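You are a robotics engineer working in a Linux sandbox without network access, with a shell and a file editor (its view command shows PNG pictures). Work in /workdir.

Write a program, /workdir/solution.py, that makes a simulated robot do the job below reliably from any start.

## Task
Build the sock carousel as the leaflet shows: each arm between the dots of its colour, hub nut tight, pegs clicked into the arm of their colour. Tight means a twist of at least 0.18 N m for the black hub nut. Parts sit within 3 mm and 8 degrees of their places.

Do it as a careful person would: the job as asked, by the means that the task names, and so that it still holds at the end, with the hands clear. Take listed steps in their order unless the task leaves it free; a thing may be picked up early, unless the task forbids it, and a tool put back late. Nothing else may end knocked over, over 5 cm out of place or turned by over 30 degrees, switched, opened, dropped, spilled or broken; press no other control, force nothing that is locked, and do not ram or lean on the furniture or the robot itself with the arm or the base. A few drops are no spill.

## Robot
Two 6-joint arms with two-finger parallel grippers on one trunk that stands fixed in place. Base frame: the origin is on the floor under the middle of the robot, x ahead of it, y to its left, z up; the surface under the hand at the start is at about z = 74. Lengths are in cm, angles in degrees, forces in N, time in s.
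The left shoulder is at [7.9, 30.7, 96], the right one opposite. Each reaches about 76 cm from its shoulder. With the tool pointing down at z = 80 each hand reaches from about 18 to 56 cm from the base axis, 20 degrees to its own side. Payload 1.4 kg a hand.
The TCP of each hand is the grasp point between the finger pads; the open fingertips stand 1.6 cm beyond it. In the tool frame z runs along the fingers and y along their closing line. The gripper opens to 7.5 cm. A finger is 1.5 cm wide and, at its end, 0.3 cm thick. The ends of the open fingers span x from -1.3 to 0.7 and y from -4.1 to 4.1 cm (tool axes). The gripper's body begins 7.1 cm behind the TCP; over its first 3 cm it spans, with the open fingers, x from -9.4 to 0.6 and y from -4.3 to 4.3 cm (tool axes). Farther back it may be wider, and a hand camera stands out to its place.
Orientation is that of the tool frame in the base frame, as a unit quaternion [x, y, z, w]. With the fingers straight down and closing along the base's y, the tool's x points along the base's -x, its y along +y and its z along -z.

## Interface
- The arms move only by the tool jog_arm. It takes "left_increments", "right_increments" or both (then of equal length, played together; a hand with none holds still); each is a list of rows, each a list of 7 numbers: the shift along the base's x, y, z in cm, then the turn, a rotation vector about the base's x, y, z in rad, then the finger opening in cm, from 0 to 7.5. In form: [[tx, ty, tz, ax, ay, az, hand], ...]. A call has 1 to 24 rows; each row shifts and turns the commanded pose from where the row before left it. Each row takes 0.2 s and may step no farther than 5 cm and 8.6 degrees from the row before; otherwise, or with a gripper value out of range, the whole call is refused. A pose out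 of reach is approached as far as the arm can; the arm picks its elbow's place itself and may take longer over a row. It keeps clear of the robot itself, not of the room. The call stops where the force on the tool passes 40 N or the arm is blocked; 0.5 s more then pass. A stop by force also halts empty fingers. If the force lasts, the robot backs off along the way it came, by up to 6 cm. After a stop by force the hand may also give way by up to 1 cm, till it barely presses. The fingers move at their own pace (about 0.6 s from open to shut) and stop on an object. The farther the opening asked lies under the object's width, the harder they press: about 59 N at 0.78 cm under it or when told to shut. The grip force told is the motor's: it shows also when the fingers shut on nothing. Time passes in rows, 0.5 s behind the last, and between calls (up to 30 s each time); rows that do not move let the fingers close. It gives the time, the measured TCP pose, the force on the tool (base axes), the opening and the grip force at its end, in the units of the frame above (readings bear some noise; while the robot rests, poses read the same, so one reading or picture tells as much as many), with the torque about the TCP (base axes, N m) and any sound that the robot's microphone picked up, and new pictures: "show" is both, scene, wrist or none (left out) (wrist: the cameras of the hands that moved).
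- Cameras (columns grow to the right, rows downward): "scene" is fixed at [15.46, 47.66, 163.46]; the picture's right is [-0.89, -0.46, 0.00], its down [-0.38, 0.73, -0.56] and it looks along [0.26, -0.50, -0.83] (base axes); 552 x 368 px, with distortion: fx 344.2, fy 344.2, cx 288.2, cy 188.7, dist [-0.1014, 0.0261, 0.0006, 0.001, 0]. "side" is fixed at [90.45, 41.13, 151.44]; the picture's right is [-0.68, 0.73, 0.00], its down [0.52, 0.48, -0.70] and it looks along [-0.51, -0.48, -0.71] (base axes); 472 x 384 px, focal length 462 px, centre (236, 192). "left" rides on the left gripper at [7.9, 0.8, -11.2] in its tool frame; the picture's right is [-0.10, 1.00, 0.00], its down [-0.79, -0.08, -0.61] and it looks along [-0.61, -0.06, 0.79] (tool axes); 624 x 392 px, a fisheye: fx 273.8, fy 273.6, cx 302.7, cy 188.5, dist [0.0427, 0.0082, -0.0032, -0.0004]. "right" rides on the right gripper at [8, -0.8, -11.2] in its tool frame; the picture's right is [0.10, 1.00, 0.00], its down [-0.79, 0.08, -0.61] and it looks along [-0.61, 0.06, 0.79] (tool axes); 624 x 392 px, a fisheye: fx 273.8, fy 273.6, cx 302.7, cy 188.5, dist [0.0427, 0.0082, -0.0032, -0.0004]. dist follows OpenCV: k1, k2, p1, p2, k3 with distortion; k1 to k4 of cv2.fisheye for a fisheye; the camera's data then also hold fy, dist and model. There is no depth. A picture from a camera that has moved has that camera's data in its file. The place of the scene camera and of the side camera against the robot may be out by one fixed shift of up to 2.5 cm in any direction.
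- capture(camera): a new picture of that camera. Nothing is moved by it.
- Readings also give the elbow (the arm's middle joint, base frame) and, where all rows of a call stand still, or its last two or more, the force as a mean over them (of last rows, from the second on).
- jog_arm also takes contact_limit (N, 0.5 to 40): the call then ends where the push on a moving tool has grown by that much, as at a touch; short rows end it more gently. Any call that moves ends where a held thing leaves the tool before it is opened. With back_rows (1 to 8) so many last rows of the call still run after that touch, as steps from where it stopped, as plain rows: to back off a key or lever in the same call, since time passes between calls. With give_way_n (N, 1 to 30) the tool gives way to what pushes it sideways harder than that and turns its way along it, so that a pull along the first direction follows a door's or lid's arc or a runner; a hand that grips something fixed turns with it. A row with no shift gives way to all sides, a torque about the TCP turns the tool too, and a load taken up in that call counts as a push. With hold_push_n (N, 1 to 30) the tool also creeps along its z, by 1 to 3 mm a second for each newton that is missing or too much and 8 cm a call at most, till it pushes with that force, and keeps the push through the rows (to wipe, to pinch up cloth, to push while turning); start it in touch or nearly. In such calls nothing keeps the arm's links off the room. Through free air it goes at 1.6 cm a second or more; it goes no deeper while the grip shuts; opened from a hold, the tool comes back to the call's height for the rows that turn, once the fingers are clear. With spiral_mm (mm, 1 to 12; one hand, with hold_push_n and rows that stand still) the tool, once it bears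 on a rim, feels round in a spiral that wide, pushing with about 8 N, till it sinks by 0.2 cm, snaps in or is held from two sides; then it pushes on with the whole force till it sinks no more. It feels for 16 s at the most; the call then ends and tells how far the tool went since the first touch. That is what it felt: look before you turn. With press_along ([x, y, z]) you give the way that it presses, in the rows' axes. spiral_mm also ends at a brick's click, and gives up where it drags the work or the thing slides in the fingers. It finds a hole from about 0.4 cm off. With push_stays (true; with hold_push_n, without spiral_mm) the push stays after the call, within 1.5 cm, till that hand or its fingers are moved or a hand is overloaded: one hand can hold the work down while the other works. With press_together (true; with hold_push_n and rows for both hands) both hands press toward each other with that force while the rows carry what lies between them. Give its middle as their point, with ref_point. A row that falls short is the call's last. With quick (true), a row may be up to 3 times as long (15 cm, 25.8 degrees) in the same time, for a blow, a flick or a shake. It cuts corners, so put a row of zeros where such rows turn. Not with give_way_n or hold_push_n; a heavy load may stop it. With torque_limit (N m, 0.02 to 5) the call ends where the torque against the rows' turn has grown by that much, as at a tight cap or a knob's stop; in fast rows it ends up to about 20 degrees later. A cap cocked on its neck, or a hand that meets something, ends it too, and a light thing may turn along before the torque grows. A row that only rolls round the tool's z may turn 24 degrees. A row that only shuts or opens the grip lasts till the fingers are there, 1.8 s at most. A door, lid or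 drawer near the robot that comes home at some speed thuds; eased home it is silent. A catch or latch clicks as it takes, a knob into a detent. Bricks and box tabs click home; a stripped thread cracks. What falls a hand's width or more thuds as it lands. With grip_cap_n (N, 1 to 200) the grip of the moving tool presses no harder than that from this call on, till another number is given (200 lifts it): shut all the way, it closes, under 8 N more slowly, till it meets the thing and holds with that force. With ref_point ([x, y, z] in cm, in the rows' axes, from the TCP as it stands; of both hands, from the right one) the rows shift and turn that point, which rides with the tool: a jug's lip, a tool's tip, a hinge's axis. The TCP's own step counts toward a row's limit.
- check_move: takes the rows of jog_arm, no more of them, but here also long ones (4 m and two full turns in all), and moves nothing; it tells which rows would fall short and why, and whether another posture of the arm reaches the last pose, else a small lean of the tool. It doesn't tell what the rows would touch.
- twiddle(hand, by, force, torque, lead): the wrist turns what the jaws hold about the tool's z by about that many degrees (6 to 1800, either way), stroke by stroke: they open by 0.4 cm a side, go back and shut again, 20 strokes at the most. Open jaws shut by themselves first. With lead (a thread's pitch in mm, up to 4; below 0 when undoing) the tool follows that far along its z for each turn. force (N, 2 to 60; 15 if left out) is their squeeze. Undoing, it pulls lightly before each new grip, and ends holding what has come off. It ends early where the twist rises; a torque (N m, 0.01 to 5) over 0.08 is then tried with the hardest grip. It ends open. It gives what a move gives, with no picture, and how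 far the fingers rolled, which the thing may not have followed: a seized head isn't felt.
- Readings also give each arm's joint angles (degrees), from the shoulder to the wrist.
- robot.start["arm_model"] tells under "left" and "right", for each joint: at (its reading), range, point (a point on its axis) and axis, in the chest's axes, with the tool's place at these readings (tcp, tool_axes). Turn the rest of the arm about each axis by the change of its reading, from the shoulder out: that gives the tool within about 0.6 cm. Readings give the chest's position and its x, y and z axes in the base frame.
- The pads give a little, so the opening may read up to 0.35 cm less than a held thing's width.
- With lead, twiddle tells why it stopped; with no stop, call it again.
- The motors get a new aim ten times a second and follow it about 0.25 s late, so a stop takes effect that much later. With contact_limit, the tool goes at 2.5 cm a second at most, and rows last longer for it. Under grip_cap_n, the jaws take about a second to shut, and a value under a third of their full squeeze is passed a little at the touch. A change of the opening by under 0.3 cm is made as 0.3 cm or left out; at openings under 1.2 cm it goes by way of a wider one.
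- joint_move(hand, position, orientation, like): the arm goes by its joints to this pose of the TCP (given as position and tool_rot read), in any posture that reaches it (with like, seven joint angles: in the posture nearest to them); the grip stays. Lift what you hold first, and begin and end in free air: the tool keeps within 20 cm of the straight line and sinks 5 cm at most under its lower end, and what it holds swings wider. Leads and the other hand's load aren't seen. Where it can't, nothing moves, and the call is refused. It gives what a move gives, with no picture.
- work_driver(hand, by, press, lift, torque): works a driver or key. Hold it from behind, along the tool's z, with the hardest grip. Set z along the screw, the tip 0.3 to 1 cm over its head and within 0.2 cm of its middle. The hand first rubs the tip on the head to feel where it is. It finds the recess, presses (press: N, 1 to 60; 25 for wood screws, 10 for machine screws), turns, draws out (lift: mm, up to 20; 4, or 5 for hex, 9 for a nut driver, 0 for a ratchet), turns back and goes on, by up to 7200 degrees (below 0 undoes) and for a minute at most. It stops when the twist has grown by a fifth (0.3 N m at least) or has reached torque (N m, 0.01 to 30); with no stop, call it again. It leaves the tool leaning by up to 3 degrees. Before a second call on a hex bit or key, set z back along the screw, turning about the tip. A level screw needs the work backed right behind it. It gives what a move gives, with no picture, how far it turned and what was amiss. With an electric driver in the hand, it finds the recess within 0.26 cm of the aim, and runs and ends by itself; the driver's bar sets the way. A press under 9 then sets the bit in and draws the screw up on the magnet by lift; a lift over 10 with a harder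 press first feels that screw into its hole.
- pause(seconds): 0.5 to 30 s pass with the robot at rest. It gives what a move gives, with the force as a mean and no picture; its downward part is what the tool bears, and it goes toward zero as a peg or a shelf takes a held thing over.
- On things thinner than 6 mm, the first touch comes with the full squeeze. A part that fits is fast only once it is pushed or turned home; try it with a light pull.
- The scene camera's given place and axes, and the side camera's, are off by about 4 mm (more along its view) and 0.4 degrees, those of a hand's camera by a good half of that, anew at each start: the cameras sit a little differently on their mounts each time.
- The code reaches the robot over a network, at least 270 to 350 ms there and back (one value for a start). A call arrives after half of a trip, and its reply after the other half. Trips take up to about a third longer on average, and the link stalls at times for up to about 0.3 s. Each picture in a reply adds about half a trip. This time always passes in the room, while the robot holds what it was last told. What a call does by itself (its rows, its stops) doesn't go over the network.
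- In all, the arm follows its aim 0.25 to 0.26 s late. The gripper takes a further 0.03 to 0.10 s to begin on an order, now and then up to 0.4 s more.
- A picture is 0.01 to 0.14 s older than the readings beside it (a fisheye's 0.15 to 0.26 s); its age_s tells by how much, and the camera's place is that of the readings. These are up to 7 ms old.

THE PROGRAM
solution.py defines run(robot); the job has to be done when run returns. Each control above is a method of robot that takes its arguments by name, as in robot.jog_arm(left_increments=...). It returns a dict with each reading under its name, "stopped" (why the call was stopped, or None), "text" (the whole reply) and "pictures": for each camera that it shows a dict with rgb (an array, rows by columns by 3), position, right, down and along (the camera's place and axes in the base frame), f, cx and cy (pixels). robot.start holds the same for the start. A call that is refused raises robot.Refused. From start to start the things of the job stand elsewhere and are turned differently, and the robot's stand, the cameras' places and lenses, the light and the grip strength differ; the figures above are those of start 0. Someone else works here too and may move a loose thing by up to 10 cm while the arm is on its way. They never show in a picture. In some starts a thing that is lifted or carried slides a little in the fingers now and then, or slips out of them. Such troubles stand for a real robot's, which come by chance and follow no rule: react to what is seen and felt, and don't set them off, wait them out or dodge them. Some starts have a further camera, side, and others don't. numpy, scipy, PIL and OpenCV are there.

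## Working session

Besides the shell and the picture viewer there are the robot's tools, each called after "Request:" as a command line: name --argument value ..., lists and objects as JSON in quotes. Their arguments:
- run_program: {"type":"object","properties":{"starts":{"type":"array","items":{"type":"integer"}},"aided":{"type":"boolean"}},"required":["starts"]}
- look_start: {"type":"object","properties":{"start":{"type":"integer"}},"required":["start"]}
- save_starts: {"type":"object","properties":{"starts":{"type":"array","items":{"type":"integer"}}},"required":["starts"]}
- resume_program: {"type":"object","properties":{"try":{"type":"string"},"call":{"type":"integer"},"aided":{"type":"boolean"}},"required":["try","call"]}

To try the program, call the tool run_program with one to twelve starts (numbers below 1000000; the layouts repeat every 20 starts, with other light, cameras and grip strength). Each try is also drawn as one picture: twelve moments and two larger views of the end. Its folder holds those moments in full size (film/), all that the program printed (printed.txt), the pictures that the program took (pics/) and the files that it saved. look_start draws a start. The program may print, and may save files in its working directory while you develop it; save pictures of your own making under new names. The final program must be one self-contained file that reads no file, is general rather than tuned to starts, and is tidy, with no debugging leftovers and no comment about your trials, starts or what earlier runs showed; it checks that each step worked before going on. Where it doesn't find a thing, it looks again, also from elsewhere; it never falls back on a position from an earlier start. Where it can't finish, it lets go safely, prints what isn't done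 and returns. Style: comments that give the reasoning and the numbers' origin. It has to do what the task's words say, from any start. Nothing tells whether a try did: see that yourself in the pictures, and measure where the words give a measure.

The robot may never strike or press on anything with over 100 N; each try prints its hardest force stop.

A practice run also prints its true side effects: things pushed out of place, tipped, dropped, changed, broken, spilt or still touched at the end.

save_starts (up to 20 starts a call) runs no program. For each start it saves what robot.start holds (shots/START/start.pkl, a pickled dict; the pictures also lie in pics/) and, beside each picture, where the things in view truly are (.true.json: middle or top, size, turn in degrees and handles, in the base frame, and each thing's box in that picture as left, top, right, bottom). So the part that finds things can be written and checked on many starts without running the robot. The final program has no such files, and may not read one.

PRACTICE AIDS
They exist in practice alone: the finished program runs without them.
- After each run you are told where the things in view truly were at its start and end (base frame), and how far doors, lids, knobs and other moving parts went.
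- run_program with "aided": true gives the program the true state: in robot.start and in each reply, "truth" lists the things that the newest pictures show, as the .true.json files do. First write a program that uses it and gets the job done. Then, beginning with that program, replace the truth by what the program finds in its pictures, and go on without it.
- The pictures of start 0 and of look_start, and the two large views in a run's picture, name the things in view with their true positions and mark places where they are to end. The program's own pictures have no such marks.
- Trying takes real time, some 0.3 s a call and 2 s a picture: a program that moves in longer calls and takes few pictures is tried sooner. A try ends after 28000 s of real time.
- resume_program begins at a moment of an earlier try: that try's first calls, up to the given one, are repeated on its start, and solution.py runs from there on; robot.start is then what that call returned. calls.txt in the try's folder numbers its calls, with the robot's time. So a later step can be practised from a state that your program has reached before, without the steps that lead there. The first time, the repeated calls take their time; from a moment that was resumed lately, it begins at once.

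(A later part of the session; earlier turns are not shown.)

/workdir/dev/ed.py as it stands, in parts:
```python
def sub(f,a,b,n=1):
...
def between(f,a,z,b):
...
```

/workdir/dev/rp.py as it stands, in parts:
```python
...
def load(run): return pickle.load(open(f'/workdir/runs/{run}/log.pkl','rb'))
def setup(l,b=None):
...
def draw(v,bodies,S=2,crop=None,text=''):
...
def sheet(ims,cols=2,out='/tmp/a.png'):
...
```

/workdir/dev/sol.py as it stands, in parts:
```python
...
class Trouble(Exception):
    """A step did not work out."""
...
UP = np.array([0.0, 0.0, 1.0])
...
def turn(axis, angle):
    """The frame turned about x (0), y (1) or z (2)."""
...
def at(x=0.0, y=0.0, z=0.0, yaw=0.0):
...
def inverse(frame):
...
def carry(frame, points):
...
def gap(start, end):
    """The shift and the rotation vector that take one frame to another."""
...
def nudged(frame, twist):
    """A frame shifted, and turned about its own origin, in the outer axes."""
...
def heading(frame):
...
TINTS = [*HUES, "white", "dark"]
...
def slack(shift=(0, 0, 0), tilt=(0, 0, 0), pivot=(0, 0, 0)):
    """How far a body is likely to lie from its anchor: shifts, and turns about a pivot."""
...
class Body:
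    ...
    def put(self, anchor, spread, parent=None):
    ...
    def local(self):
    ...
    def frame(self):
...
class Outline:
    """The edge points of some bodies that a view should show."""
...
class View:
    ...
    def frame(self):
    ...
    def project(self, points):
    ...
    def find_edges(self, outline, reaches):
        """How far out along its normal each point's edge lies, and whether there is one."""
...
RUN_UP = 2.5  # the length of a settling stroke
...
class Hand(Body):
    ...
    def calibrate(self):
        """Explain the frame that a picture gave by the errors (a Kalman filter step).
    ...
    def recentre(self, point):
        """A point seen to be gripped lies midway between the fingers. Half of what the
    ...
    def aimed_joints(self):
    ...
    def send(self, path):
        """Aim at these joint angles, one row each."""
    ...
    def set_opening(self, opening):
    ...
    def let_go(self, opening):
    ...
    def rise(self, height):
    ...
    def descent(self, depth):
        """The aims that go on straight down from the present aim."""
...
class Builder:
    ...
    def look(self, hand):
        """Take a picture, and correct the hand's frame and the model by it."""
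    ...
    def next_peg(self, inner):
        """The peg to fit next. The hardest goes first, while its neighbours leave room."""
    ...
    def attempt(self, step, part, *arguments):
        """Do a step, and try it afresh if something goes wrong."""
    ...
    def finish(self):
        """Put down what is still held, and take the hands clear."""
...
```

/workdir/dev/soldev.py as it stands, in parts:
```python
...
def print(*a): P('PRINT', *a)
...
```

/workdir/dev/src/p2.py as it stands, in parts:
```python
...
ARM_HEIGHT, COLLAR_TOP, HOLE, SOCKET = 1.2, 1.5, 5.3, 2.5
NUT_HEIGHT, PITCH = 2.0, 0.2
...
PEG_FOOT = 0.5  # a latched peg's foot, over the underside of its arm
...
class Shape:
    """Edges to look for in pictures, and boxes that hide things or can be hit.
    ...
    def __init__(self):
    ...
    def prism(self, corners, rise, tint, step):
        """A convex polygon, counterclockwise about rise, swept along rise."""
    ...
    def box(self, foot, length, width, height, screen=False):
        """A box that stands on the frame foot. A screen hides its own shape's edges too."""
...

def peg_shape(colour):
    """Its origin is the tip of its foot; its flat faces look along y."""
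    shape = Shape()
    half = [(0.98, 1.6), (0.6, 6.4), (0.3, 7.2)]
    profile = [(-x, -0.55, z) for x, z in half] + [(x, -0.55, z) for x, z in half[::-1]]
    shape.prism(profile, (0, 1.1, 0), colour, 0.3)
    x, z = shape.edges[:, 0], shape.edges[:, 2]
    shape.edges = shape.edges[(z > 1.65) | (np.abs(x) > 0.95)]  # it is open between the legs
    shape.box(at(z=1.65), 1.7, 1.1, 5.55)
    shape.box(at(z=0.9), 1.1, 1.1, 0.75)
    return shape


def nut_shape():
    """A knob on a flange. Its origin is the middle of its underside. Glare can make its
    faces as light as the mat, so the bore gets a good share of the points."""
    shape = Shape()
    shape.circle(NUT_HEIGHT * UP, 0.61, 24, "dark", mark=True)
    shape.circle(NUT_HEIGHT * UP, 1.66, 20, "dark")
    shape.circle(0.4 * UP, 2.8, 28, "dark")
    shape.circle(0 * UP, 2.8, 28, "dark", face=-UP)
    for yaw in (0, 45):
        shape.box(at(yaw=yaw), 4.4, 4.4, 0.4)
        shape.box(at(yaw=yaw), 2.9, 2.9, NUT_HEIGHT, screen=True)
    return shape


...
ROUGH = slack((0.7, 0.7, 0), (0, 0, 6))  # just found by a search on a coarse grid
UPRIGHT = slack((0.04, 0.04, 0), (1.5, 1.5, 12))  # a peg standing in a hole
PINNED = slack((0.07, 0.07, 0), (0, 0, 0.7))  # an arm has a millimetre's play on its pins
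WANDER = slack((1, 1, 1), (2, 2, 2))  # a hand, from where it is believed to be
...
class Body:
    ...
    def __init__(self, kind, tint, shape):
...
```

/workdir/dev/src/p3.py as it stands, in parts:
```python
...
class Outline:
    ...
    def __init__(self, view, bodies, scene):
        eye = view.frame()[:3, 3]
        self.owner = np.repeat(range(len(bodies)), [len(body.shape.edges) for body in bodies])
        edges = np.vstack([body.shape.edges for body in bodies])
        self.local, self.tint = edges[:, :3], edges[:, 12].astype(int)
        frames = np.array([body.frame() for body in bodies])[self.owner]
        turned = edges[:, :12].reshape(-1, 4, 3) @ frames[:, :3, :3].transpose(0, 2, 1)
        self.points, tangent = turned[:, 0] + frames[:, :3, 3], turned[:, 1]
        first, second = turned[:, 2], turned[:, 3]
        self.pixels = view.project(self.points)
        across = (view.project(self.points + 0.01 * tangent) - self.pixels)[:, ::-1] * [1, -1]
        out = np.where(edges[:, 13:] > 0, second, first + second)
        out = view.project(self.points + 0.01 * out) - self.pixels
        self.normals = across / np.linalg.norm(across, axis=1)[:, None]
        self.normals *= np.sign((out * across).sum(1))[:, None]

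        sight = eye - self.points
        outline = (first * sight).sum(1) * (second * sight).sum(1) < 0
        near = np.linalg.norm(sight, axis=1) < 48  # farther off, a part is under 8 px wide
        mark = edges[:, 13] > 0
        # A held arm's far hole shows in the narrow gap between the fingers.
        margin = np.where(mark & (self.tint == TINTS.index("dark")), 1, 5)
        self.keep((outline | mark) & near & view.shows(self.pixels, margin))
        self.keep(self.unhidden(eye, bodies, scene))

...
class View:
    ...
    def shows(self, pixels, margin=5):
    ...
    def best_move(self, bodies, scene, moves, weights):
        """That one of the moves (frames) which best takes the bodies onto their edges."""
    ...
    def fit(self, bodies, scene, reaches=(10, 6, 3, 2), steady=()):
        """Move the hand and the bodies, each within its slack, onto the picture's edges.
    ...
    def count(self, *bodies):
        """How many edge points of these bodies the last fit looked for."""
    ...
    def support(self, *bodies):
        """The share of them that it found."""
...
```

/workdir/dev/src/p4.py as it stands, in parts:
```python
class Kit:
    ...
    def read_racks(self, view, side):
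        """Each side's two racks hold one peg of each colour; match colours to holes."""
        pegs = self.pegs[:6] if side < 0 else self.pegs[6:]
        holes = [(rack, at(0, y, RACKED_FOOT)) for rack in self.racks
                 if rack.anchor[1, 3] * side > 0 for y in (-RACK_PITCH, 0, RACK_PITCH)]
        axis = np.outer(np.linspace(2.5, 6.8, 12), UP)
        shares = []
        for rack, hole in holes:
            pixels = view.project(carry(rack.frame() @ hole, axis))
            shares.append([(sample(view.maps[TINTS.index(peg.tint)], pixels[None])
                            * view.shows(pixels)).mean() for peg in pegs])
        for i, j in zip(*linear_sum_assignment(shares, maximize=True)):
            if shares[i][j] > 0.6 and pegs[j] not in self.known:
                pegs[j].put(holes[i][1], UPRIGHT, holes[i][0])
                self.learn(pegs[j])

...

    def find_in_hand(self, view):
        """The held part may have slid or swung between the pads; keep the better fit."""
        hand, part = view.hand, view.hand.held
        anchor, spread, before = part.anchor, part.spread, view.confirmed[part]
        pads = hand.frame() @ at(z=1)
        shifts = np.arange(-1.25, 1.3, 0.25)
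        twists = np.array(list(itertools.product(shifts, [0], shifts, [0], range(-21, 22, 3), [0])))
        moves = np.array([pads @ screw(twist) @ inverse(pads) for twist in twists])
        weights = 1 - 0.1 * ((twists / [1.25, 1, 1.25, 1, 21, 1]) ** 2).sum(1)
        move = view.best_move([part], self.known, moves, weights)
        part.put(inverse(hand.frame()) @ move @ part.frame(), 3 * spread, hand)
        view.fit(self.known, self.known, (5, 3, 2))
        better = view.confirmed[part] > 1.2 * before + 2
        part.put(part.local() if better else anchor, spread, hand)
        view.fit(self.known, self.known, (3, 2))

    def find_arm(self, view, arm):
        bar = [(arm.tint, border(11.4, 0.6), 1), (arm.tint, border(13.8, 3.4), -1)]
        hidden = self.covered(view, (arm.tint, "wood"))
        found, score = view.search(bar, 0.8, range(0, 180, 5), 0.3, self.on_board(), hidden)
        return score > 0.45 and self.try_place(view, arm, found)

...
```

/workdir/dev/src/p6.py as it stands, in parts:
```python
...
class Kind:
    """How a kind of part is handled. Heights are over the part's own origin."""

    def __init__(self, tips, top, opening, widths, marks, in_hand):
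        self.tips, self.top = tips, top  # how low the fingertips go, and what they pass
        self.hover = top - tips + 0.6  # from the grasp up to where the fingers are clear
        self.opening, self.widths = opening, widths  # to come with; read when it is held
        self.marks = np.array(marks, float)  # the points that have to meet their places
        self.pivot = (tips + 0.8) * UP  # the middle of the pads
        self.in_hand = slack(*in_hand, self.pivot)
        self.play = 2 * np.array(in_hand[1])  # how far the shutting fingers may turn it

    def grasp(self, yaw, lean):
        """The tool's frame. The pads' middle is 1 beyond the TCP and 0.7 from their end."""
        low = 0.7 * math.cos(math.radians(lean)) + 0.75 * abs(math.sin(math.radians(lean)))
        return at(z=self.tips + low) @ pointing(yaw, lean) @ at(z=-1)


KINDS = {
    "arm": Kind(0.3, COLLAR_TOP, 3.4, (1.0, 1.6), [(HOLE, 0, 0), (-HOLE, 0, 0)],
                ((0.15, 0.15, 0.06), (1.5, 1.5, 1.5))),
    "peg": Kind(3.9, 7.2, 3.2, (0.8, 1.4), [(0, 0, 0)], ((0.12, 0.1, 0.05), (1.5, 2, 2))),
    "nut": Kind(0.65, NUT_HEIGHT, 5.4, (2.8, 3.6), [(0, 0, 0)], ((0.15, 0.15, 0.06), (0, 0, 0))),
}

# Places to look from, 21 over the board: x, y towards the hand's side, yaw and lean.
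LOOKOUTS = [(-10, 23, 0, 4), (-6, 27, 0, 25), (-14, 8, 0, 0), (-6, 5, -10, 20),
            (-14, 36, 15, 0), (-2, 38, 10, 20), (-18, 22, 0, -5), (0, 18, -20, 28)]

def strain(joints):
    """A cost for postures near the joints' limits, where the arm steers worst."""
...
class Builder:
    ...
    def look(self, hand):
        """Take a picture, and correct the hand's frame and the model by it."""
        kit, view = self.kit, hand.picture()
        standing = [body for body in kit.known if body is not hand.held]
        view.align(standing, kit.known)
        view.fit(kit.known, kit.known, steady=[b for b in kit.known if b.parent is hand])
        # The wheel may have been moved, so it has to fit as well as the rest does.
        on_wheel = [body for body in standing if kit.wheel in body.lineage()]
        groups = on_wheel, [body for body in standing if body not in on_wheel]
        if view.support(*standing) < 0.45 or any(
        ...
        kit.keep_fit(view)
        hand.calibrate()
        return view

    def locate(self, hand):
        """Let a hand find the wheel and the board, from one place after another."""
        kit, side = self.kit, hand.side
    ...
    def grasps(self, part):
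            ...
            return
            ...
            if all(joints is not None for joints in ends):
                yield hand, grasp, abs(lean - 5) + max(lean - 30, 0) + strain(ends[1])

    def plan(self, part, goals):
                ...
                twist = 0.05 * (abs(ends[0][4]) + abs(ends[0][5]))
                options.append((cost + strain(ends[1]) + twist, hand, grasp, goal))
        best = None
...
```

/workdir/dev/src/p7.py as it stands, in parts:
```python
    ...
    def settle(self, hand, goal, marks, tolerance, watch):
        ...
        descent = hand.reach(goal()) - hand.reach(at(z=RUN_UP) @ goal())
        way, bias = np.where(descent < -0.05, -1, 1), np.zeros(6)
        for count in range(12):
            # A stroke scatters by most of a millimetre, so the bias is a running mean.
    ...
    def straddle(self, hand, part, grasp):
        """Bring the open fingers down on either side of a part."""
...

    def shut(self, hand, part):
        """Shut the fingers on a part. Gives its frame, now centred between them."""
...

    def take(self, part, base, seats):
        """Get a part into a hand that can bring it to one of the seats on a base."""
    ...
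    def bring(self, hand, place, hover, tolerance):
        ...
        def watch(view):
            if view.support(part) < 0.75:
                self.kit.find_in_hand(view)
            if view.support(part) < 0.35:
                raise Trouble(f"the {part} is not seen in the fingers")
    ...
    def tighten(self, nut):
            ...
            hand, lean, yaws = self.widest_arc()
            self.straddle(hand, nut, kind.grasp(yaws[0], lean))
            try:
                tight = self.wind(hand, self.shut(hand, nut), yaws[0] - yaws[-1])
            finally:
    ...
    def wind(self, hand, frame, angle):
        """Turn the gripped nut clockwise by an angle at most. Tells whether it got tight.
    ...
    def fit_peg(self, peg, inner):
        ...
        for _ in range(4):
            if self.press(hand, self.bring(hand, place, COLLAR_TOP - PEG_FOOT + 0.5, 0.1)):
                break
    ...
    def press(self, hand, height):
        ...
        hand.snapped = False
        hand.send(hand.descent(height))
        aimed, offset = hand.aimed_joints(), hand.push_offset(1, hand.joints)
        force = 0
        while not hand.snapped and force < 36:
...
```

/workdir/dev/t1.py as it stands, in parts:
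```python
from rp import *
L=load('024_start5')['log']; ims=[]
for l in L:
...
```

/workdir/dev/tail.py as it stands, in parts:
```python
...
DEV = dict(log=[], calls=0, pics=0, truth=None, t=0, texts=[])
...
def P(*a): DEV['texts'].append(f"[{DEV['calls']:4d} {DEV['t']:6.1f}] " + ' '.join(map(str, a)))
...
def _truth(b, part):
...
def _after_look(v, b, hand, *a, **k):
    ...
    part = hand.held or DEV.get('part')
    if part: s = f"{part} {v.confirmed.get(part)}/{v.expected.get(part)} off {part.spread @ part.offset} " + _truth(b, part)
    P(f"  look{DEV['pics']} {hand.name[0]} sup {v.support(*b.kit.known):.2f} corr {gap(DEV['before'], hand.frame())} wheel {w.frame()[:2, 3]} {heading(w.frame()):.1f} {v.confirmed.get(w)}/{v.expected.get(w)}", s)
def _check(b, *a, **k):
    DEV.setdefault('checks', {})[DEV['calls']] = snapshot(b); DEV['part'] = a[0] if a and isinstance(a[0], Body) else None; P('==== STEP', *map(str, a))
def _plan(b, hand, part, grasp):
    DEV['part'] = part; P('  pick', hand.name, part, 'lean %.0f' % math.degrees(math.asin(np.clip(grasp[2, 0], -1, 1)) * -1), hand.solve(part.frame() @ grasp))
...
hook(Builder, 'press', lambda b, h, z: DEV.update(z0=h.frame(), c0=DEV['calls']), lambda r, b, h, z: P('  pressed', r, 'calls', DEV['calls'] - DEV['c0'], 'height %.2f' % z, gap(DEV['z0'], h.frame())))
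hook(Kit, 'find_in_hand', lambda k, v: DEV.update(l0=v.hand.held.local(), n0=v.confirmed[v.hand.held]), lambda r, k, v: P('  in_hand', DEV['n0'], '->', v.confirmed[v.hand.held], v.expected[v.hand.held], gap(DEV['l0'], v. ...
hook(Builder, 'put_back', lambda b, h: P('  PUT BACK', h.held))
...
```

View /tmp/a.png

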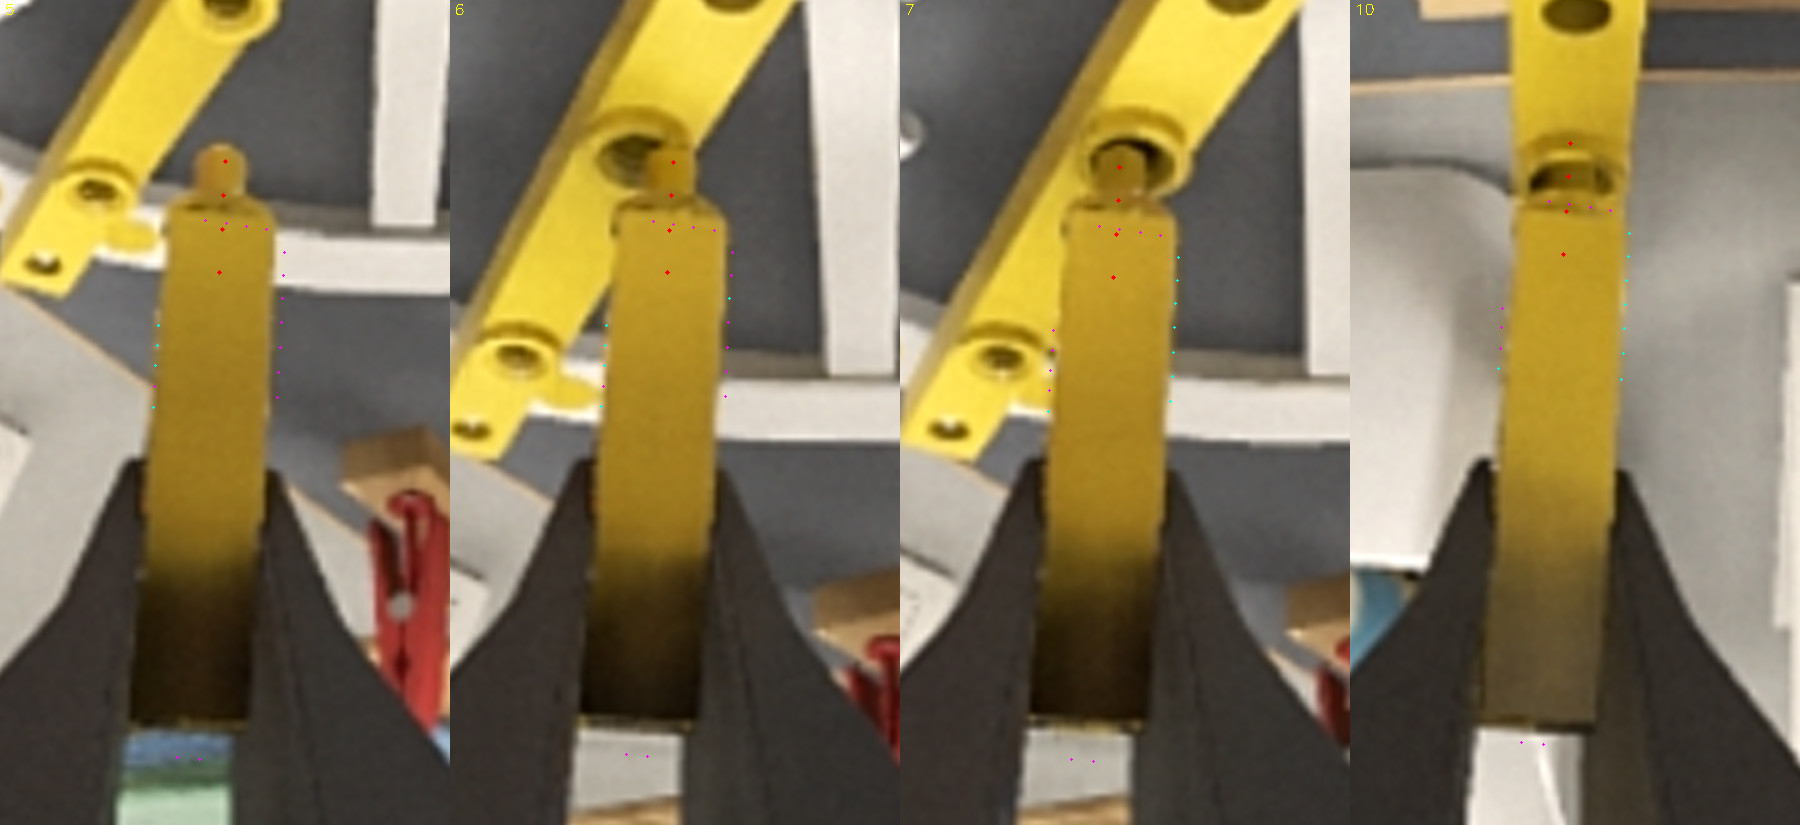

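```bash
cd /workdir/dev; grep -n "settled\|stroke" /workdir/runs/024_start5/log.txt | head -14 | cut -c1-200; cat > t2.py <<'E'
from rp import *
rows=[]
for run,ns in [('024_start5',(1,2,3,4,17,18)),('016_start5',range(1,70,3)),('016_start9',range(1,70,3)),('016_start4',range(1,60,3))]:
  for l in load(run)['log']:
    if l['n'] not in ns or 'look' not in l['where']: continue
    b,h=setup(l); k=b.kit
    pegs=[p for p in k.pegs if p in k.known and p.parent in k.racks and not (run[:3]=='024' and p.tint=='yellow' and l['n']>3)]
    for p in pegs: p.put(p.anchor,slack((.02,.02,0),(.2,.2,.5)),p.parent)
    try: v=b.look(h)
    except Trouble: continue
    if not pegs: continue
    o=Outline(v,pegs,k.known)
    if not len(o.points): continue
    off,f=v.find_edges(o,np.full(len(o.points),2))
    eye=v.frame()[:3,3]
    for i in np.nonzero(f)[0]:
        F=pegs[o.owner[i]].frame(); d=np.linalg.norm(o.points[i]-eye)
        J=[((v.project(o.points[i]+0.01*F[:3,a]*(np.sign(o.local[i,a]) or 1))-o.pixels[i])@o.normals[i])/0.01 for a in range(3)]
        rows.append((*o.local[i],d,off[i],*J,o.tint[i]))
R=np.array(rows); np.save('/tmp/R.npy',R); print(R.shape)
side=(np.abs(R[:,1])>.54)
for nm,m in [('side z%.1f'%z,side&(R[:,2]>=z)&(R[:,2]<z+.8)) for z in np.arange(1.6,7.2,.8)]+[('top',~side&(R[:,2]>7.1)),('knee',~side&(abs(R[:,2]-6.4)<.01)),('legend',~side&(R[:,2]<1.7))]:
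    r=R[m]
    if len(r)<5: continue
    A=np.c_[np.ones(len(r)),r[:,5:7]] if nm[:4]=='side' else np.c_[np.ones(len(r)),r[:,7]]
    c=np.linalg.lstsq(A,r[:,4],rcond=None)[0]; print(nm,len(r),'mean %.2f'%r[:,4].mean(),np.round(c,3),'res %.2f'%np.std(r[:,4]-A@c))
for t in range(6):
    r=R[side&(R[:,8]==t)]; print(TINTS[t],len(r),[round(r[(r[:,3]>a)&(r[:,3]<=b),4].mean(),2) for a,b in((0,16),(16,25),(25,35),(35,50))])
E
python t2.py 2>&1 | grep -v Warn
```

```text
5:[ 161  320.3]     stroke [-0.31  0.19 -0.02 -0.02  0.31 -0.07]
7:[ 163  324.4]     stroke [ 0.06 -0.12  0.13 -0.18  0.32 -0.06]
9:[ 164  324.4]   settled [ 0.01 -0.16  0.15 -0.07  0.6   5.08] q [  5.08  40.02  84.97  17.44  -7.97 -10.38] lag [ 0.18  1.74  0.44 -1.21  1.04  0.93]
15:[ 171  342.0]     stroke [-0.46 -0.05 -0.27 -0.74  1.07  0.14]
17:[ 173  346.1]     stroke [ 0.05 -0.15 -0.43 -0.06  0.21 -0.44]
18:[ 174  349.5]     stroke [ 0.05 -0.1  -0.5   0.09  0.01 -0.19]
20:[ 176  353.5]     stroke [-0.15 -0.04 -0.34 -0.48  0.26  0.03]
21:[ 177  356.9]     stroke [ 0.08 -0.17 -0.68 -0.06  0.33 -0.11]
22:[ 178  360.3]     stroke [ 0.07  0.06  0.98  0.31 -0.7   0.12]
23:[ 179  363.9]     stroke [-0.11 -0.06 -0.66 -0.38  0.55  0.21]
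24:[ 180  367.3]     stroke [-0.02 -0.07 -0.14 -0.03 -0.06 -0.12]
26:[ 182  371.4]     stroke [-0.11  0.07  0.49  0.09 -0.13  0.09]
35:[ 186  381.6]     stroke [ 0.05  0.12  0.52  0.22 -0.25 -0.08]
43:[ 190  392.0]     stroke [-0.35 -0.06 -0.6  -0.64  0.87 -0.03]
  r=R[side&(R[:,8]==t)]; print(TINTS[t],len(r),[round(r[(r[:,3]>a)&(r[:,3]<=b),4].mean(),2) for a,b in((0,16),(16,25),(25,35),(35,50))])
  ret = ret.dtype.type(ret / rcount)
(4480, 9)
side z1.6 336 mean -0.01 [-0.15  0.02 -0.  ] res 0.56
side z2.4 538 mean 0.10 [0.07 0.   0.  ] res 0.59
side z3.2 545 mean 0.16 [ 0.13 -0.    0.01] res 0.59
side z4.0 580 mean 0.19 [ 0.13 -0.02  0.02] res 0.31
side z4.8 595 mean 0.27 [ 0.17 -0.02  0.02] res 0.40
side z5.6 403 mean 0.34 [ 0.28 -0.01  0.01] res 0.45
side z6.4 810 mean 0.12 [-0.   -0.02  0.02] res 0.49
top 389 mean -0.25 [-0.49  0.02] res 0.56
legend 284 mean 0.59 [ 0.19 -0.04] res 1.12
red 565 [np.float64(0.44), np.float64(0.08), np.float64(0.02), np.float64(-0.19)]
orange 701 [np.float64(0.11), np.float64(0.13), np.float64(0.08), np.float64(0.07)]
yellow 429 [np.float64(0.52), np.float64(0.38), np.float64(0.2), np.float64(-0.07)]
green 882 [np.float64(0.3), np.float64(0.11), np.float64(0.05), np.float64(0.04)]
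blue 704 [np.float64(0.24), np.float64(0.09), np.float64(0.32), np.float64(nan)]
purple 526 [np.float64(0.15), np.float64(0.18), np.float64(0.04), np.float64(0.38)]
```

```bash
cd /workdir/runs/024_start5; ls; sed -n 168,186p calls.txt | cut -c1-260; cd /workdir/dev; cat > t3.py <<'E'
from rp import *
for l in load('024_start5')['log'][3:9]:
    b,h=setup(l); print(l['n'],l['call'],h.joints,h.aimed_joints()-h.joints,h.lag,h.errors)
E
python t3.py; grep -h "stroke \[" /workdir/runs/016_start5/log.txt | head -50
```

```text
calls.txt
film
film.png
log.pkl
log.txt
pics
printed.txt
solution.py
168 332.4 s jog_arm
169 337.7 s jog_arm
170 338.1 s capture
171 342.0 s jog_arm
172 342.3 s capture
173 346.1 s jog_arm
174 349.5 s jog_arm
175 349.8 s capture
176 353.5 s jog_arm
177 356.9 s jog_arm
178 360.3 s jog_arm
179 363.9 s jog_arm
180 367.3 s jog_arm
181 367.6 s capture
182 371.4 s jog_arm
183 371.8 s capture
184 377.4 s jog_arm
185 377.7 s capture
186 381.6 s jog_arm
4 167 [  5.1   43.89  88.55   9.74  -7.65 -10.37] [ 0.26  1.51  1.03 -1.64  0.81  0.8 ] [ 0.18  1.74  0.44 -1.21  1.04  0.93] [ 0.11 -0.46  0.67  2.71 -0.33 -0.74  0.81  1.16 -0.1 ]
5 170 [36.76 56.42 50.74 37.03  8.41 11.55] [ 0.3   1.51  0.34 -1.37  0.79  0.94] [ 0.45  1.35  1.   -1.05  0.85  0.65] [-0.04  0.04  0.6   1.91 -0.04 -0.47  0.59  1.2   0.19]
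6 172 [37.92 64.75 40.91 41.28  5.51  8.38] [ 0.23  0.77  1.95 -2.72  0.83  0.76] [ 0.45  1.35  1.   -1.05  0.85  0.65] [-0.11  0.04  0.86  2.37 -0.68 -0.32  0.65  1.26  0.23]
7 175 [37.54 65.45 40.14 40.71  5.61  8.9 ] [ 0.42  0.78  0.33 -1.14  0.83  1.  ] [ 0.3   0.66  1.72 -2.46  0.87  0.91] [-0.2   0.66  0.13  2.4  -0.67 -0.24  0.41  1.22  0.36]
8 181 [37.77 65.34 39.5  41.09  5.21  8.45] [ 0.38  0.85  0.05 -1.22  0.97  0.86] [ 0.37  0.48  1.07 -1.91  0.86  0.79] [-0.32  0.74  0.04  2.46 -0.59 -0.18  0.35  1.23  0.38]
9 183 [38.13 65.41 38.1  41.95  4.62  7.33] [ 0.25  1.2   0.59 -1.98  0.94  0.85] [ 0.37  0.62  0.68 -1.64  0.9   0.82] [-0.33  0.78  0.06  2.44 -0.55 -0.17  0.37  1.24  0.39]
[  18   49.3]     stroke [-0.19 -0.    0.03  0.05  0.22 -0.07]
[  20   53.5]     stroke [-0.08 -0.1   0.05 -0.05  0.07  0.07]
[  28   66.7]     stroke [-0.14  0.13  0.16 -0.04  0.18 -0.1 ]
[  30   70.7]     stroke [-0.02 -0.05  0.   -0.02  0.09 -0.03]
[  40   85.8]     stroke [-0.35  0.01 -0.11 -0.16  0.58 -0.04]
[  42   89.9]     stroke [ 0.04 -0.02  0.1  -0.01  0.09  0.13]
[  51  108.1]     stroke [ 0.    0.03  0.06 -0.09  0.18  0.02]
[  53  112.2]     stroke [-0.18 -0.01  0.12 -0.2  -0.05 -0.09]
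[  54  115.7]     stroke [0.07 0.14 0.15 0.1  0.13 0.17]
[  55  119.2]     stroke [ 0.06 -0.07  0.   -0.08 -0.02 -0.2 ]
[  56  122.7]     stroke [0.1  0.05 0.06 0.1  0.14 0.06]
[  58  126.8]     stroke [-0.09  0.02 -0.05  0.18 -0.09 -0.09]
[  69  146.2]     stroke [-0.22  0.06 -0.08  0.09  0.59  0.05]
[  77  160.4]     stroke [-0.03  0.26  0.31  0.14  0.17  0.2 ]
[  79  164.6]     stroke [-0.17 -0.18 -0.03  0.2  -0.01 -0.45]
[  80  168.1]     stroke [ 0.03 -0.07  0.06 -0.15  0.11  0.06]
[  82  172.1]     stroke [-0.03  0.01 -0.08 -0.2   0.13 -0.06]
[  95  201.6]     stroke [-0.17  0.   -0.01 -0.19  0.44 -0.25]
[ 103  216.1]     stroke [-0.2  -0.13  0.08 -0.52  0.43  0.04]
[ 105  220.2]     stroke [-0.06  0.02  0.01  0.52 -0.16 -0.15]
[ 115  236.9]     stroke [-0.38 -0.02 -0.15  0.03  0.69 -0.08]
[ 117  241.0]     stroke [-0.08  0.04  0.01 -0.21  0.11 -0.13]
[ 125  255.9]     stroke [-0.33  0.02  0.22 -0.3   0.31 -0.31]
[ 127  260.0]     stroke [-0.03 -0.05 -0.02  0.29  0.19  0.09]
[ 137  276.0]     stroke [-0.34 -0.01 -0.15 -0.13  0.66  0.1 ]
[ 139  280.0]     stroke [-0.14 -0.08 -0.01 -0.08  0.11 -0.14]
[ 147  293.4]     stroke [-0.25  0.08  0.26 -0.15  0.32  0.18]
[ 149  297.3]     stroke [ 0.06 -0.14 -0.05  0.18 -0.27 -0.28]
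[ 150  300.7]     stroke [ 0.01 -0.02  0.05  0.09  0.28 -0.07]
```

```bash
cd /workdir/dev; cat > e1.py <<'E'
from ed import *
between('p2.py','def peg_shape','def nut_shape','''def peg_shape(colour):
    """Its origin is the tip of its foot; its flat faces look along y. From its narrow
    side, its top and the round tip are all that tells how it sits in the fingers."""
    def outline(half, width, step):
        corners = [(-x, -width / 2, z) for x, z in half] + [(x, -width / 2, z) for x, z in half[::-1]]
        piece = Shape()
        piece.prism(corners, (0, width, 0), colour, step)
        return piece.edges

    legs = [(0.98, 1.6), (0.6, 6.4), (0.3, 7.2)]
    tip = [(0.05, 0.0), (0.13, 0.035), (0.2, 0.09), (0.24, 0.15)]
    faces, spine = outline(legs, 1.14, 0.3), outline(tip + legs, 0.4, 0.1)
    shape = Shape()
    shape.edges = np.vstack([faces[(faces[:, 4] == 0) & (faces[:, 2] > 1.65)], spine[spine[:, 4] != 0]])
    shape.box(at(z=1.65), 1.7, 1.1, 5.55)
    shape.box(at(z=0.9), 1.1, 1.1, 0.75)
    shape.box(at(), 0.5, 0.5, 0.9)
    return shape


''')
sub('p2.py','''UPRIGHT = slack((0.04, 0.04, 0), (1.5, 1.5, 12))  # a peg standing in a hole
''','''RACKED = slack((0.03, 0.03, 0), (0.4, 0.4, 1))  # a peg standing untouched in its rack
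UPRIGHT = slack((0.04, 0.04, 0), (1.5, 1.5, 4))  # a peg that was set into a hole
''')
sub('p3.py','''        # A held arm's far hole shows in the narrow gap between the fingers.
        margin = np.where(mark & (self.tint == TINTS.index("dark")), 1, 5)
''','''        # A held arm's far hole and a held peg's top show in the narrow gap between the fingers.
        held = np.array([body is view.hand.held for body in bodies])[self.owner]
        margin = np.where(held & (mark | (np.abs(self.normals[:, 1]) > 0.9)), 1, 5)
''')
sub('p4.py','pegs[j].put(holes[i][1], UPRIGHT,','pegs[j].put(holes[i][1], RACKED,')
between('p4.py','    def find_in_hand','    def find_arm','''    def find_in_hand(self, view):
        """A held part can slide down, or swing between the pads. Either is believed only
        if clearly more of its outline then fits, for its distance hardly shows."""
        hand, part = view.hand, view.hand.held
        pads, shares = hand.frame() @ at(z=1), np.linspace(-1, 1, 31)
        for moves in ([at(z=1.5 * share) for share in shares],
                      [pads @ turn(1, 22 * share) @ inverse(pads) for share in shares]):
            local, before = part.local(), view.confirmed[part]
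            move = view.best_move([part], self.known, np.array(moves), 1 - 0.15 * np.abs(shares))
            part.put(inverse(hand.frame()) @ move @ part.frame(), part.spread, hand)
            view.fit([part], self.known, (3, 2))
            if view.confirmed[part] < 1.05 * before + 2:
                part.put(local, part.spread, hand)
                view.fit([part], self.known, (2,))

''')
between('p6.py','    def __init__(self, tips','    def grasp(','''    def __init__(self, tips, top, opening, widths, marks, gripped, in_hand):
        self.tips, self.top = tips, top  # how low the fingertips go, and what they pass
        self.hover = top - tips + 0.6  # from the grasp up to where the fingers are clear
        self.opening, self.widths = opening, widths  # to come with; read when it is held
        self.marks = np.array(marks, float)  # the points that have to meet their places
        self.pivot = (tips + 0.8) * UP  # the middle of the pads
        # Its slack as the fingers shut, and from one picture to the next while it is held.
        self.gripped, self.in_hand = slack(*gripped, self.pivot), slack(*in_hand, self.pivot)

''')
between('p6.py','KINDS = {','# Places to look','''KINDS = {
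    "arm": Kind(0.3, COLLAR_TOP, 3.4, (1.0, 1.6), [(HOLE, 0, 0), (-HOLE, 0, 0)],
                ((0.25, 0.25, 0.02), (1, 2, 2)), ((0.1, 0.1, 0.03), (0.7, 1, 1))),
    "peg": Kind(3.9, 7.2, 3.2, (0.8, 1.4), [(0, 0, 0)],
                ((0.05, 0.25, 0.02), (1, 0.7, 0.5)), ((0.02, 0.08, 0.06), (0.7, 1, 0.3))),
    "nut": Kind(0.65, NUT_HEIGHT, 5.4, (2.8, 3.6), [(0, 0, 0)],
                ((0.25, 0.25, 0.02), (0, 0, 0)), ((0.1, 0.1, 0.03), (0, 0, 0))),
}

''')
sub('p6.py','''        hand.calibrate()
        return view
''','''        hand.calibrate()
        if hand.held and hand.held.parent is hand:
            kit.find_in_hand(view)
        return view
''')
sub('p6.py','yield hand, grasp, abs(lean - 5) + max(lean - 30, 0) + strain(ends[1])','yield hand, grasp, abs(lean - 5) + max(lean - 35, 0) + max(map(strain, ends))')
sub('p6.py','options.append((cost + strain(ends[1]) + twist, hand, grasp, goal))','options.append((cost + max(map(strain, ends)) + twist, hand, grasp, goal))')
sub('p7.py','''        way, bias = np.where(descent < -0.05, -1, 1), np.zeros(6)
''','''        # The first stroke may sag by half a centimetre, so it aims that much higher.
        way, bias = np.where(descent < -0.05, -1, 1), -0.5 / RUN_UP * descent
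''')
between('p7.py','    def shut(','    def take(','''    def shut(self, hand, part, grasp):
        """Shut the fingers on a part. Gives its frame, now square and centred between them."""
        kind = KINDS[part.kind]
        hand.set_opening(0)
        if not kind.widths[0] < hand.width < kind.widths[1]:
            hand.let_go(kind.opening)
            raise Trouble(f"the {part} is not between the fingers")
        pivot, closing = part.frame() @ at(*kind.pivot), hand.frame()[:3, 1]
        aside = (hand.frame() - pivot)[:3, 3] @ closing
        swing = np.degrees(np.cross(pivot[:3, :3] @ grasp[:3, 1], closing))
        return nudged(pivot, np.r_[aside * closing, swing]) @ at(*-kind.pivot)

    def pick(self, hand, part, grasp):
        kind = KINDS[part.kind]
        self.straddle(hand, part, grasp)
        centred = self.shut(hand, part, grasp)
        self.origin = part.local(), part.spread, part.parent
        # Seen while it still stands on its support, its height in the hand is known.
        part.put(centred, kind.gripped)
        hand.held = part
        try:
            view = self.look(hand)
            if view.support(part) > 0.6 and view.count(part) > 15:
                hand.recentre(carry(part.frame(), kind.pivot))
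        finally:
            part.put(inverse(hand.frame()) @ part.frame(), kind.in_hand, hand)
        hand.rise(3)

''')
sub('p7.py','''            if view.support(part) < 0.75:
                self.kit.find_in_hand(view)
''','')
sub('p7.py','''            self.straddle(hand, nut, kind.grasp(yaws[0], lean))
            try:
                tight = self.wind(hand, self.shut(hand, nut), yaws[0] - yaws[-1])''','''            grasp = kind.grasp(yaws[0], lean)
            self.straddle(hand, nut, grasp)
            try:
                tight = self.wind(hand, self.shut(hand, nut, grasp), yaws[0] - yaws[-1])''')
sub('p7.py','COLLAR_TOP - PEG_FOOT + 0.5, 0.1)','COLLAR_TOP - PEG_FOOT + 0.6, 0.1)')
sub('p7.py','''        hand.send(hand.descent(height))
        aimed, offset''','''        hand.send(hand.descent(height))
        self.look(hand)
        aimed, offset''')
sub('tail.py',"""+ _truth(b, part)
""","""+ _truth(b, part)
    if part and part.kind == 'peg' and hand.held:
        f = carry(inverse(b.kit.arms[part.tint].frame()), part.frame()[:3, 3]); f[0] = abs(f[0]) - SOCKET
        if np.linalg.norm(f) < 4: s += f' foot {f - [0, 0, COLLAR_TOP]}'
""")
sub('tail.py',"lambda r, k, v: P('  in_hand',","lambda r, k, v: np.abs(gap(DEV['l0'], v.hand.held.local()) / [1,1,1,10,10,10]).max() > 0.1 and P('  in_hand',")
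E
python e1.py; ./mk.sh; cat > t1.py <<'E'
from rp import *
D=load('024_start5'); L=D['log']; ims=[]
for l in L:
    if l['n'] in (5,6,7,8):
        b,h=setup(l); peg=h.held
        if l['n']==5: a5=peg.anchor.copy()
        peg.put(a5,KINDS['peg'].in_hand,h)
        v=b.look(h); print(gap(a5,peg.local()),v.confirmed[peg],v.expected[peg])
        a5=peg.local()
        im=draw(v,[peg],5,(262,60,352,225),str(l['n']))
        ims.append(im)
        T=[t for t in l['truth'] if t['name'].startswith('yellow swi')]
        c=carry(D['shift']@peg.frame(),[0,0,3.6]); t=min(T,key=lambda t:np.linalg.norm(c-t['centre']))
        print(l['n'],c-t['centre'],t['tilt'], gap(np.eye(4),turn(2,-heading(peg.frame()))@peg.frame())[3:], carry(inverse(b.kit.arms['yellow'].frame()),peg.frame()[:3,3]))
sheet(ims,4)
E
python t1.py
```

```text
[ 0.1  -0.11  0.24  0.03 -0.71 -0.27] 16 21
5 [-0.14 -0.05  0.03] 1 [-0.27  0.88  0.  ] [-3.23 -0.34  4.74]
[-0.01  0.04  0.   -0.33 -0.05  0.09] 12 16
6 [-0.1   0.06 -0.01] 4 [-0.5   3.92  0.02] [-2.88  0.25  1.51]
[ 0.03  0.03  0.07  0.1  -0.17 -0.1 ] 12 14
7 [-0.04  0.06 -0.07] 4 [-0.8   3.11  0.02] [-2.41 -0.17  1.25]
[-0.03 -0.03 -0.05  0.03  0.05 -0.05] 12 15
8 [-0.08  0.05 -0.01] 3 [-0.98  2.87  0.02] [-2.48 -0.2   1.7 ]
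```

View /tmp/a.png

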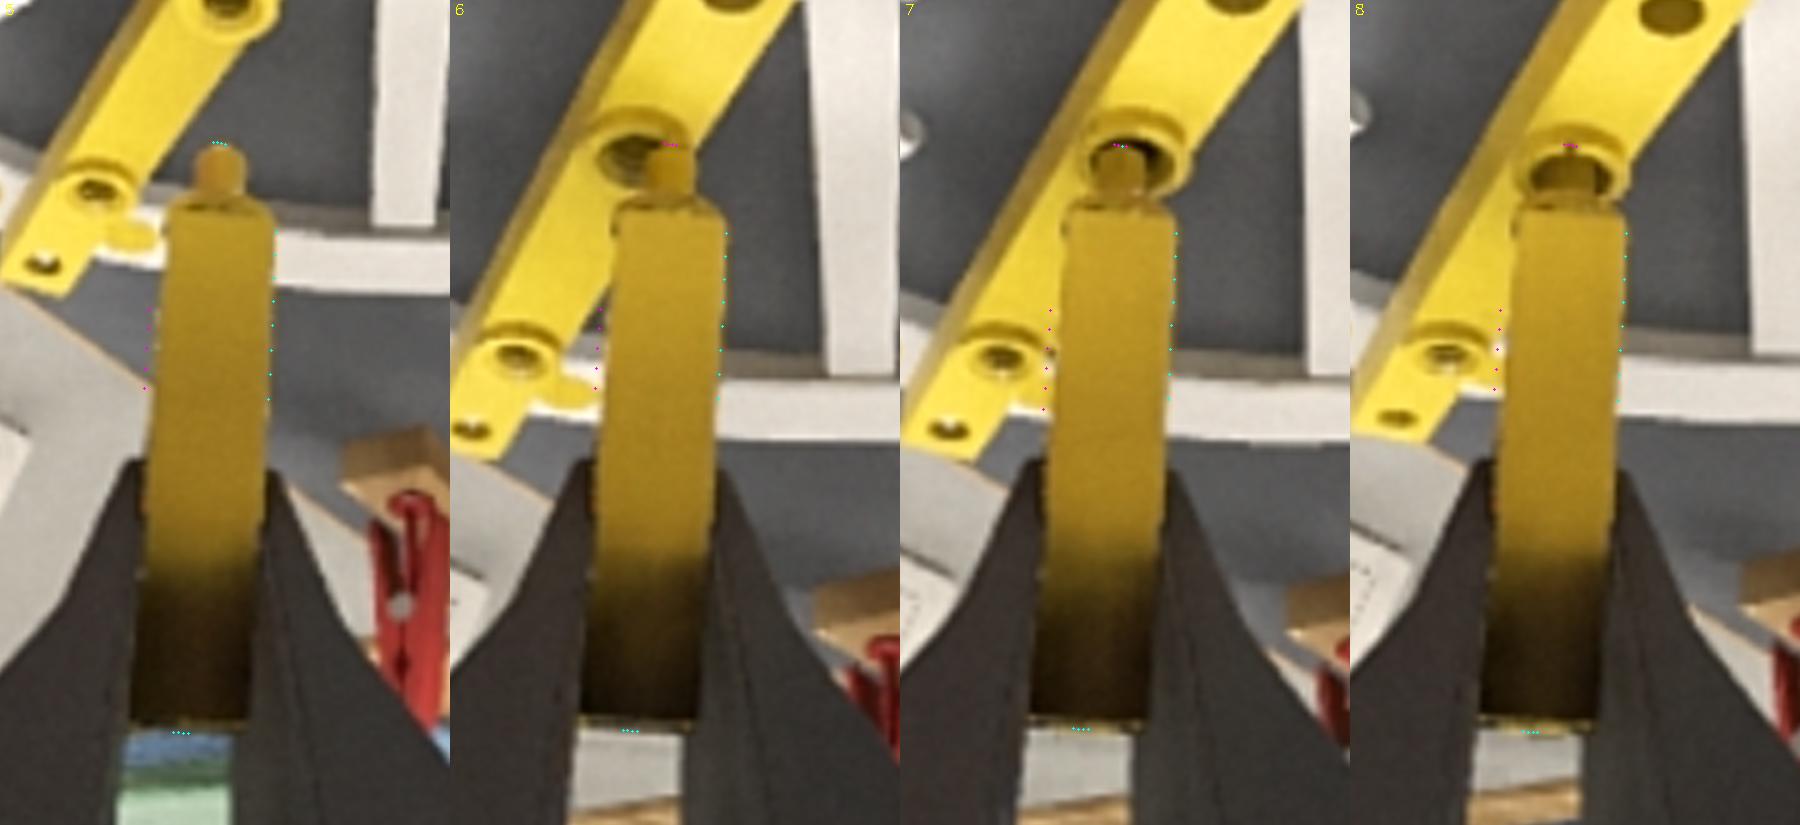

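```bash
cd /workdir/dev; cat > x3.py <<'E'
def EXPERIMENT(b):
    for p in b.kit.pegs: p.put(p.anchor, RACKED, p.parent)
    for inner in [True] * 6:
        b.attempt(b.fit_peg, b.next_peg(inner), inner)
    b.finish()
E
./mk.sh x3.py 016_start5 157
```

```text
(no output)
```

Request:
resume_program --try "016_start5" --call 157 --aided true

```text
start 5: the program ran to its end; ended at 628 s after 158 calls; force stops 0; side effects: none; picture: runs/025_start5/film.png
truly, at the start (base frame, cm): red carousel arm middle [37.5, -21.0, 75.6], turned -90.0 degrees; orange carousel arm middle [37.5, 29.0, 75.6], turned -90.0 degrees; yellow carousel arm middle [42.5, -21.0, 75.6], turned -90.0 degrees; green carousel arm middle [47.5, 29.0, 75.6], turned -90.0 degrees; blue carousel arm middle [47.5, -21.0, 75.6], turned -90.0 degrees; purple carousel arm middle [42.5, 29.0, 75.6], turned -90.0 degrees; red swivel peg middle [60.0, 24.5, 78.7], turned 0.0 degrees; red swivel peg middle [54.0, -26.9, 78.7], turned 0.0 degrees; orange swivel peg middle [54.0, 29.7, 78.7], turned 0.0 degrees; orange swivel peg middle [54.0, -16.5, 78.7], turned 0.0 degrees; yellow swivel peg middle [60.0, -26.9, 78.7], turned 0.0 degrees; yellow swivel peg middle [60.0, 29.7, 78.7], turned 0.0 degrees; green swivel peg middle [60.0, -16.5, 78.7], turned 0.0 degrees; green swivel peg middle [54.0, 34.9, 78.7], turned 0.0 degrees; blue swivel peg middle [54.0, -21.7, 78.7], turned 0.0 degrees; blue swivel peg middle [54.0, 24.5, 78.7], turned 0.0 degrees
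truly, at the end (base frame, cm): red carousel arm middle [49.6, -3.8, 76.4], turned -90.0 degrees; orange carousel arm middle [56.4, 0.1, 76.4], turned -30.0 degrees; yellow carousel arm middle [56.4, 8.1, 76.4], turned -150.0 degrees; green carousel arm middle [49.6, 12.1, 76.4], turned -90.0 degrees; blue carousel arm middle [42.7, 8.0, 76.4], turned -30.0 degrees; purple carousel arm middle [42.7, 0.1, 76.4], turned 30.0 degrees; red swivel peg middle [49.6, -1.3, 79.8], turned -30.0 degrees; red swivel peg middle [54.0, -26.9, 78.7], turned 0.0 degrees; orange swivel peg middle [54.2, 1.3, 79.8], turned -30.0 degrees; orange swivel peg middle [54.0, -16.5, 78.7], turned 0.0 degrees; yellow swivel peg middle [54.3, 6.8, 79.8], turned 45.0 degrees; yellow swivel peg middle [60.0, 29.7, 78.7], turned 0.0 degrees; green swivel peg middle [49.6, 9.5, 79.8], turned 46.0 degrees; green swivel peg middle [54.0, 34.9, 78.7], turned 0.0 degrees; blue swivel peg middle [54.0, -21.7, 78.7], turned 0.0 degrees; blue swivel peg middle [44.9, 6.7, 79.8], turned -30.0 degrees
```

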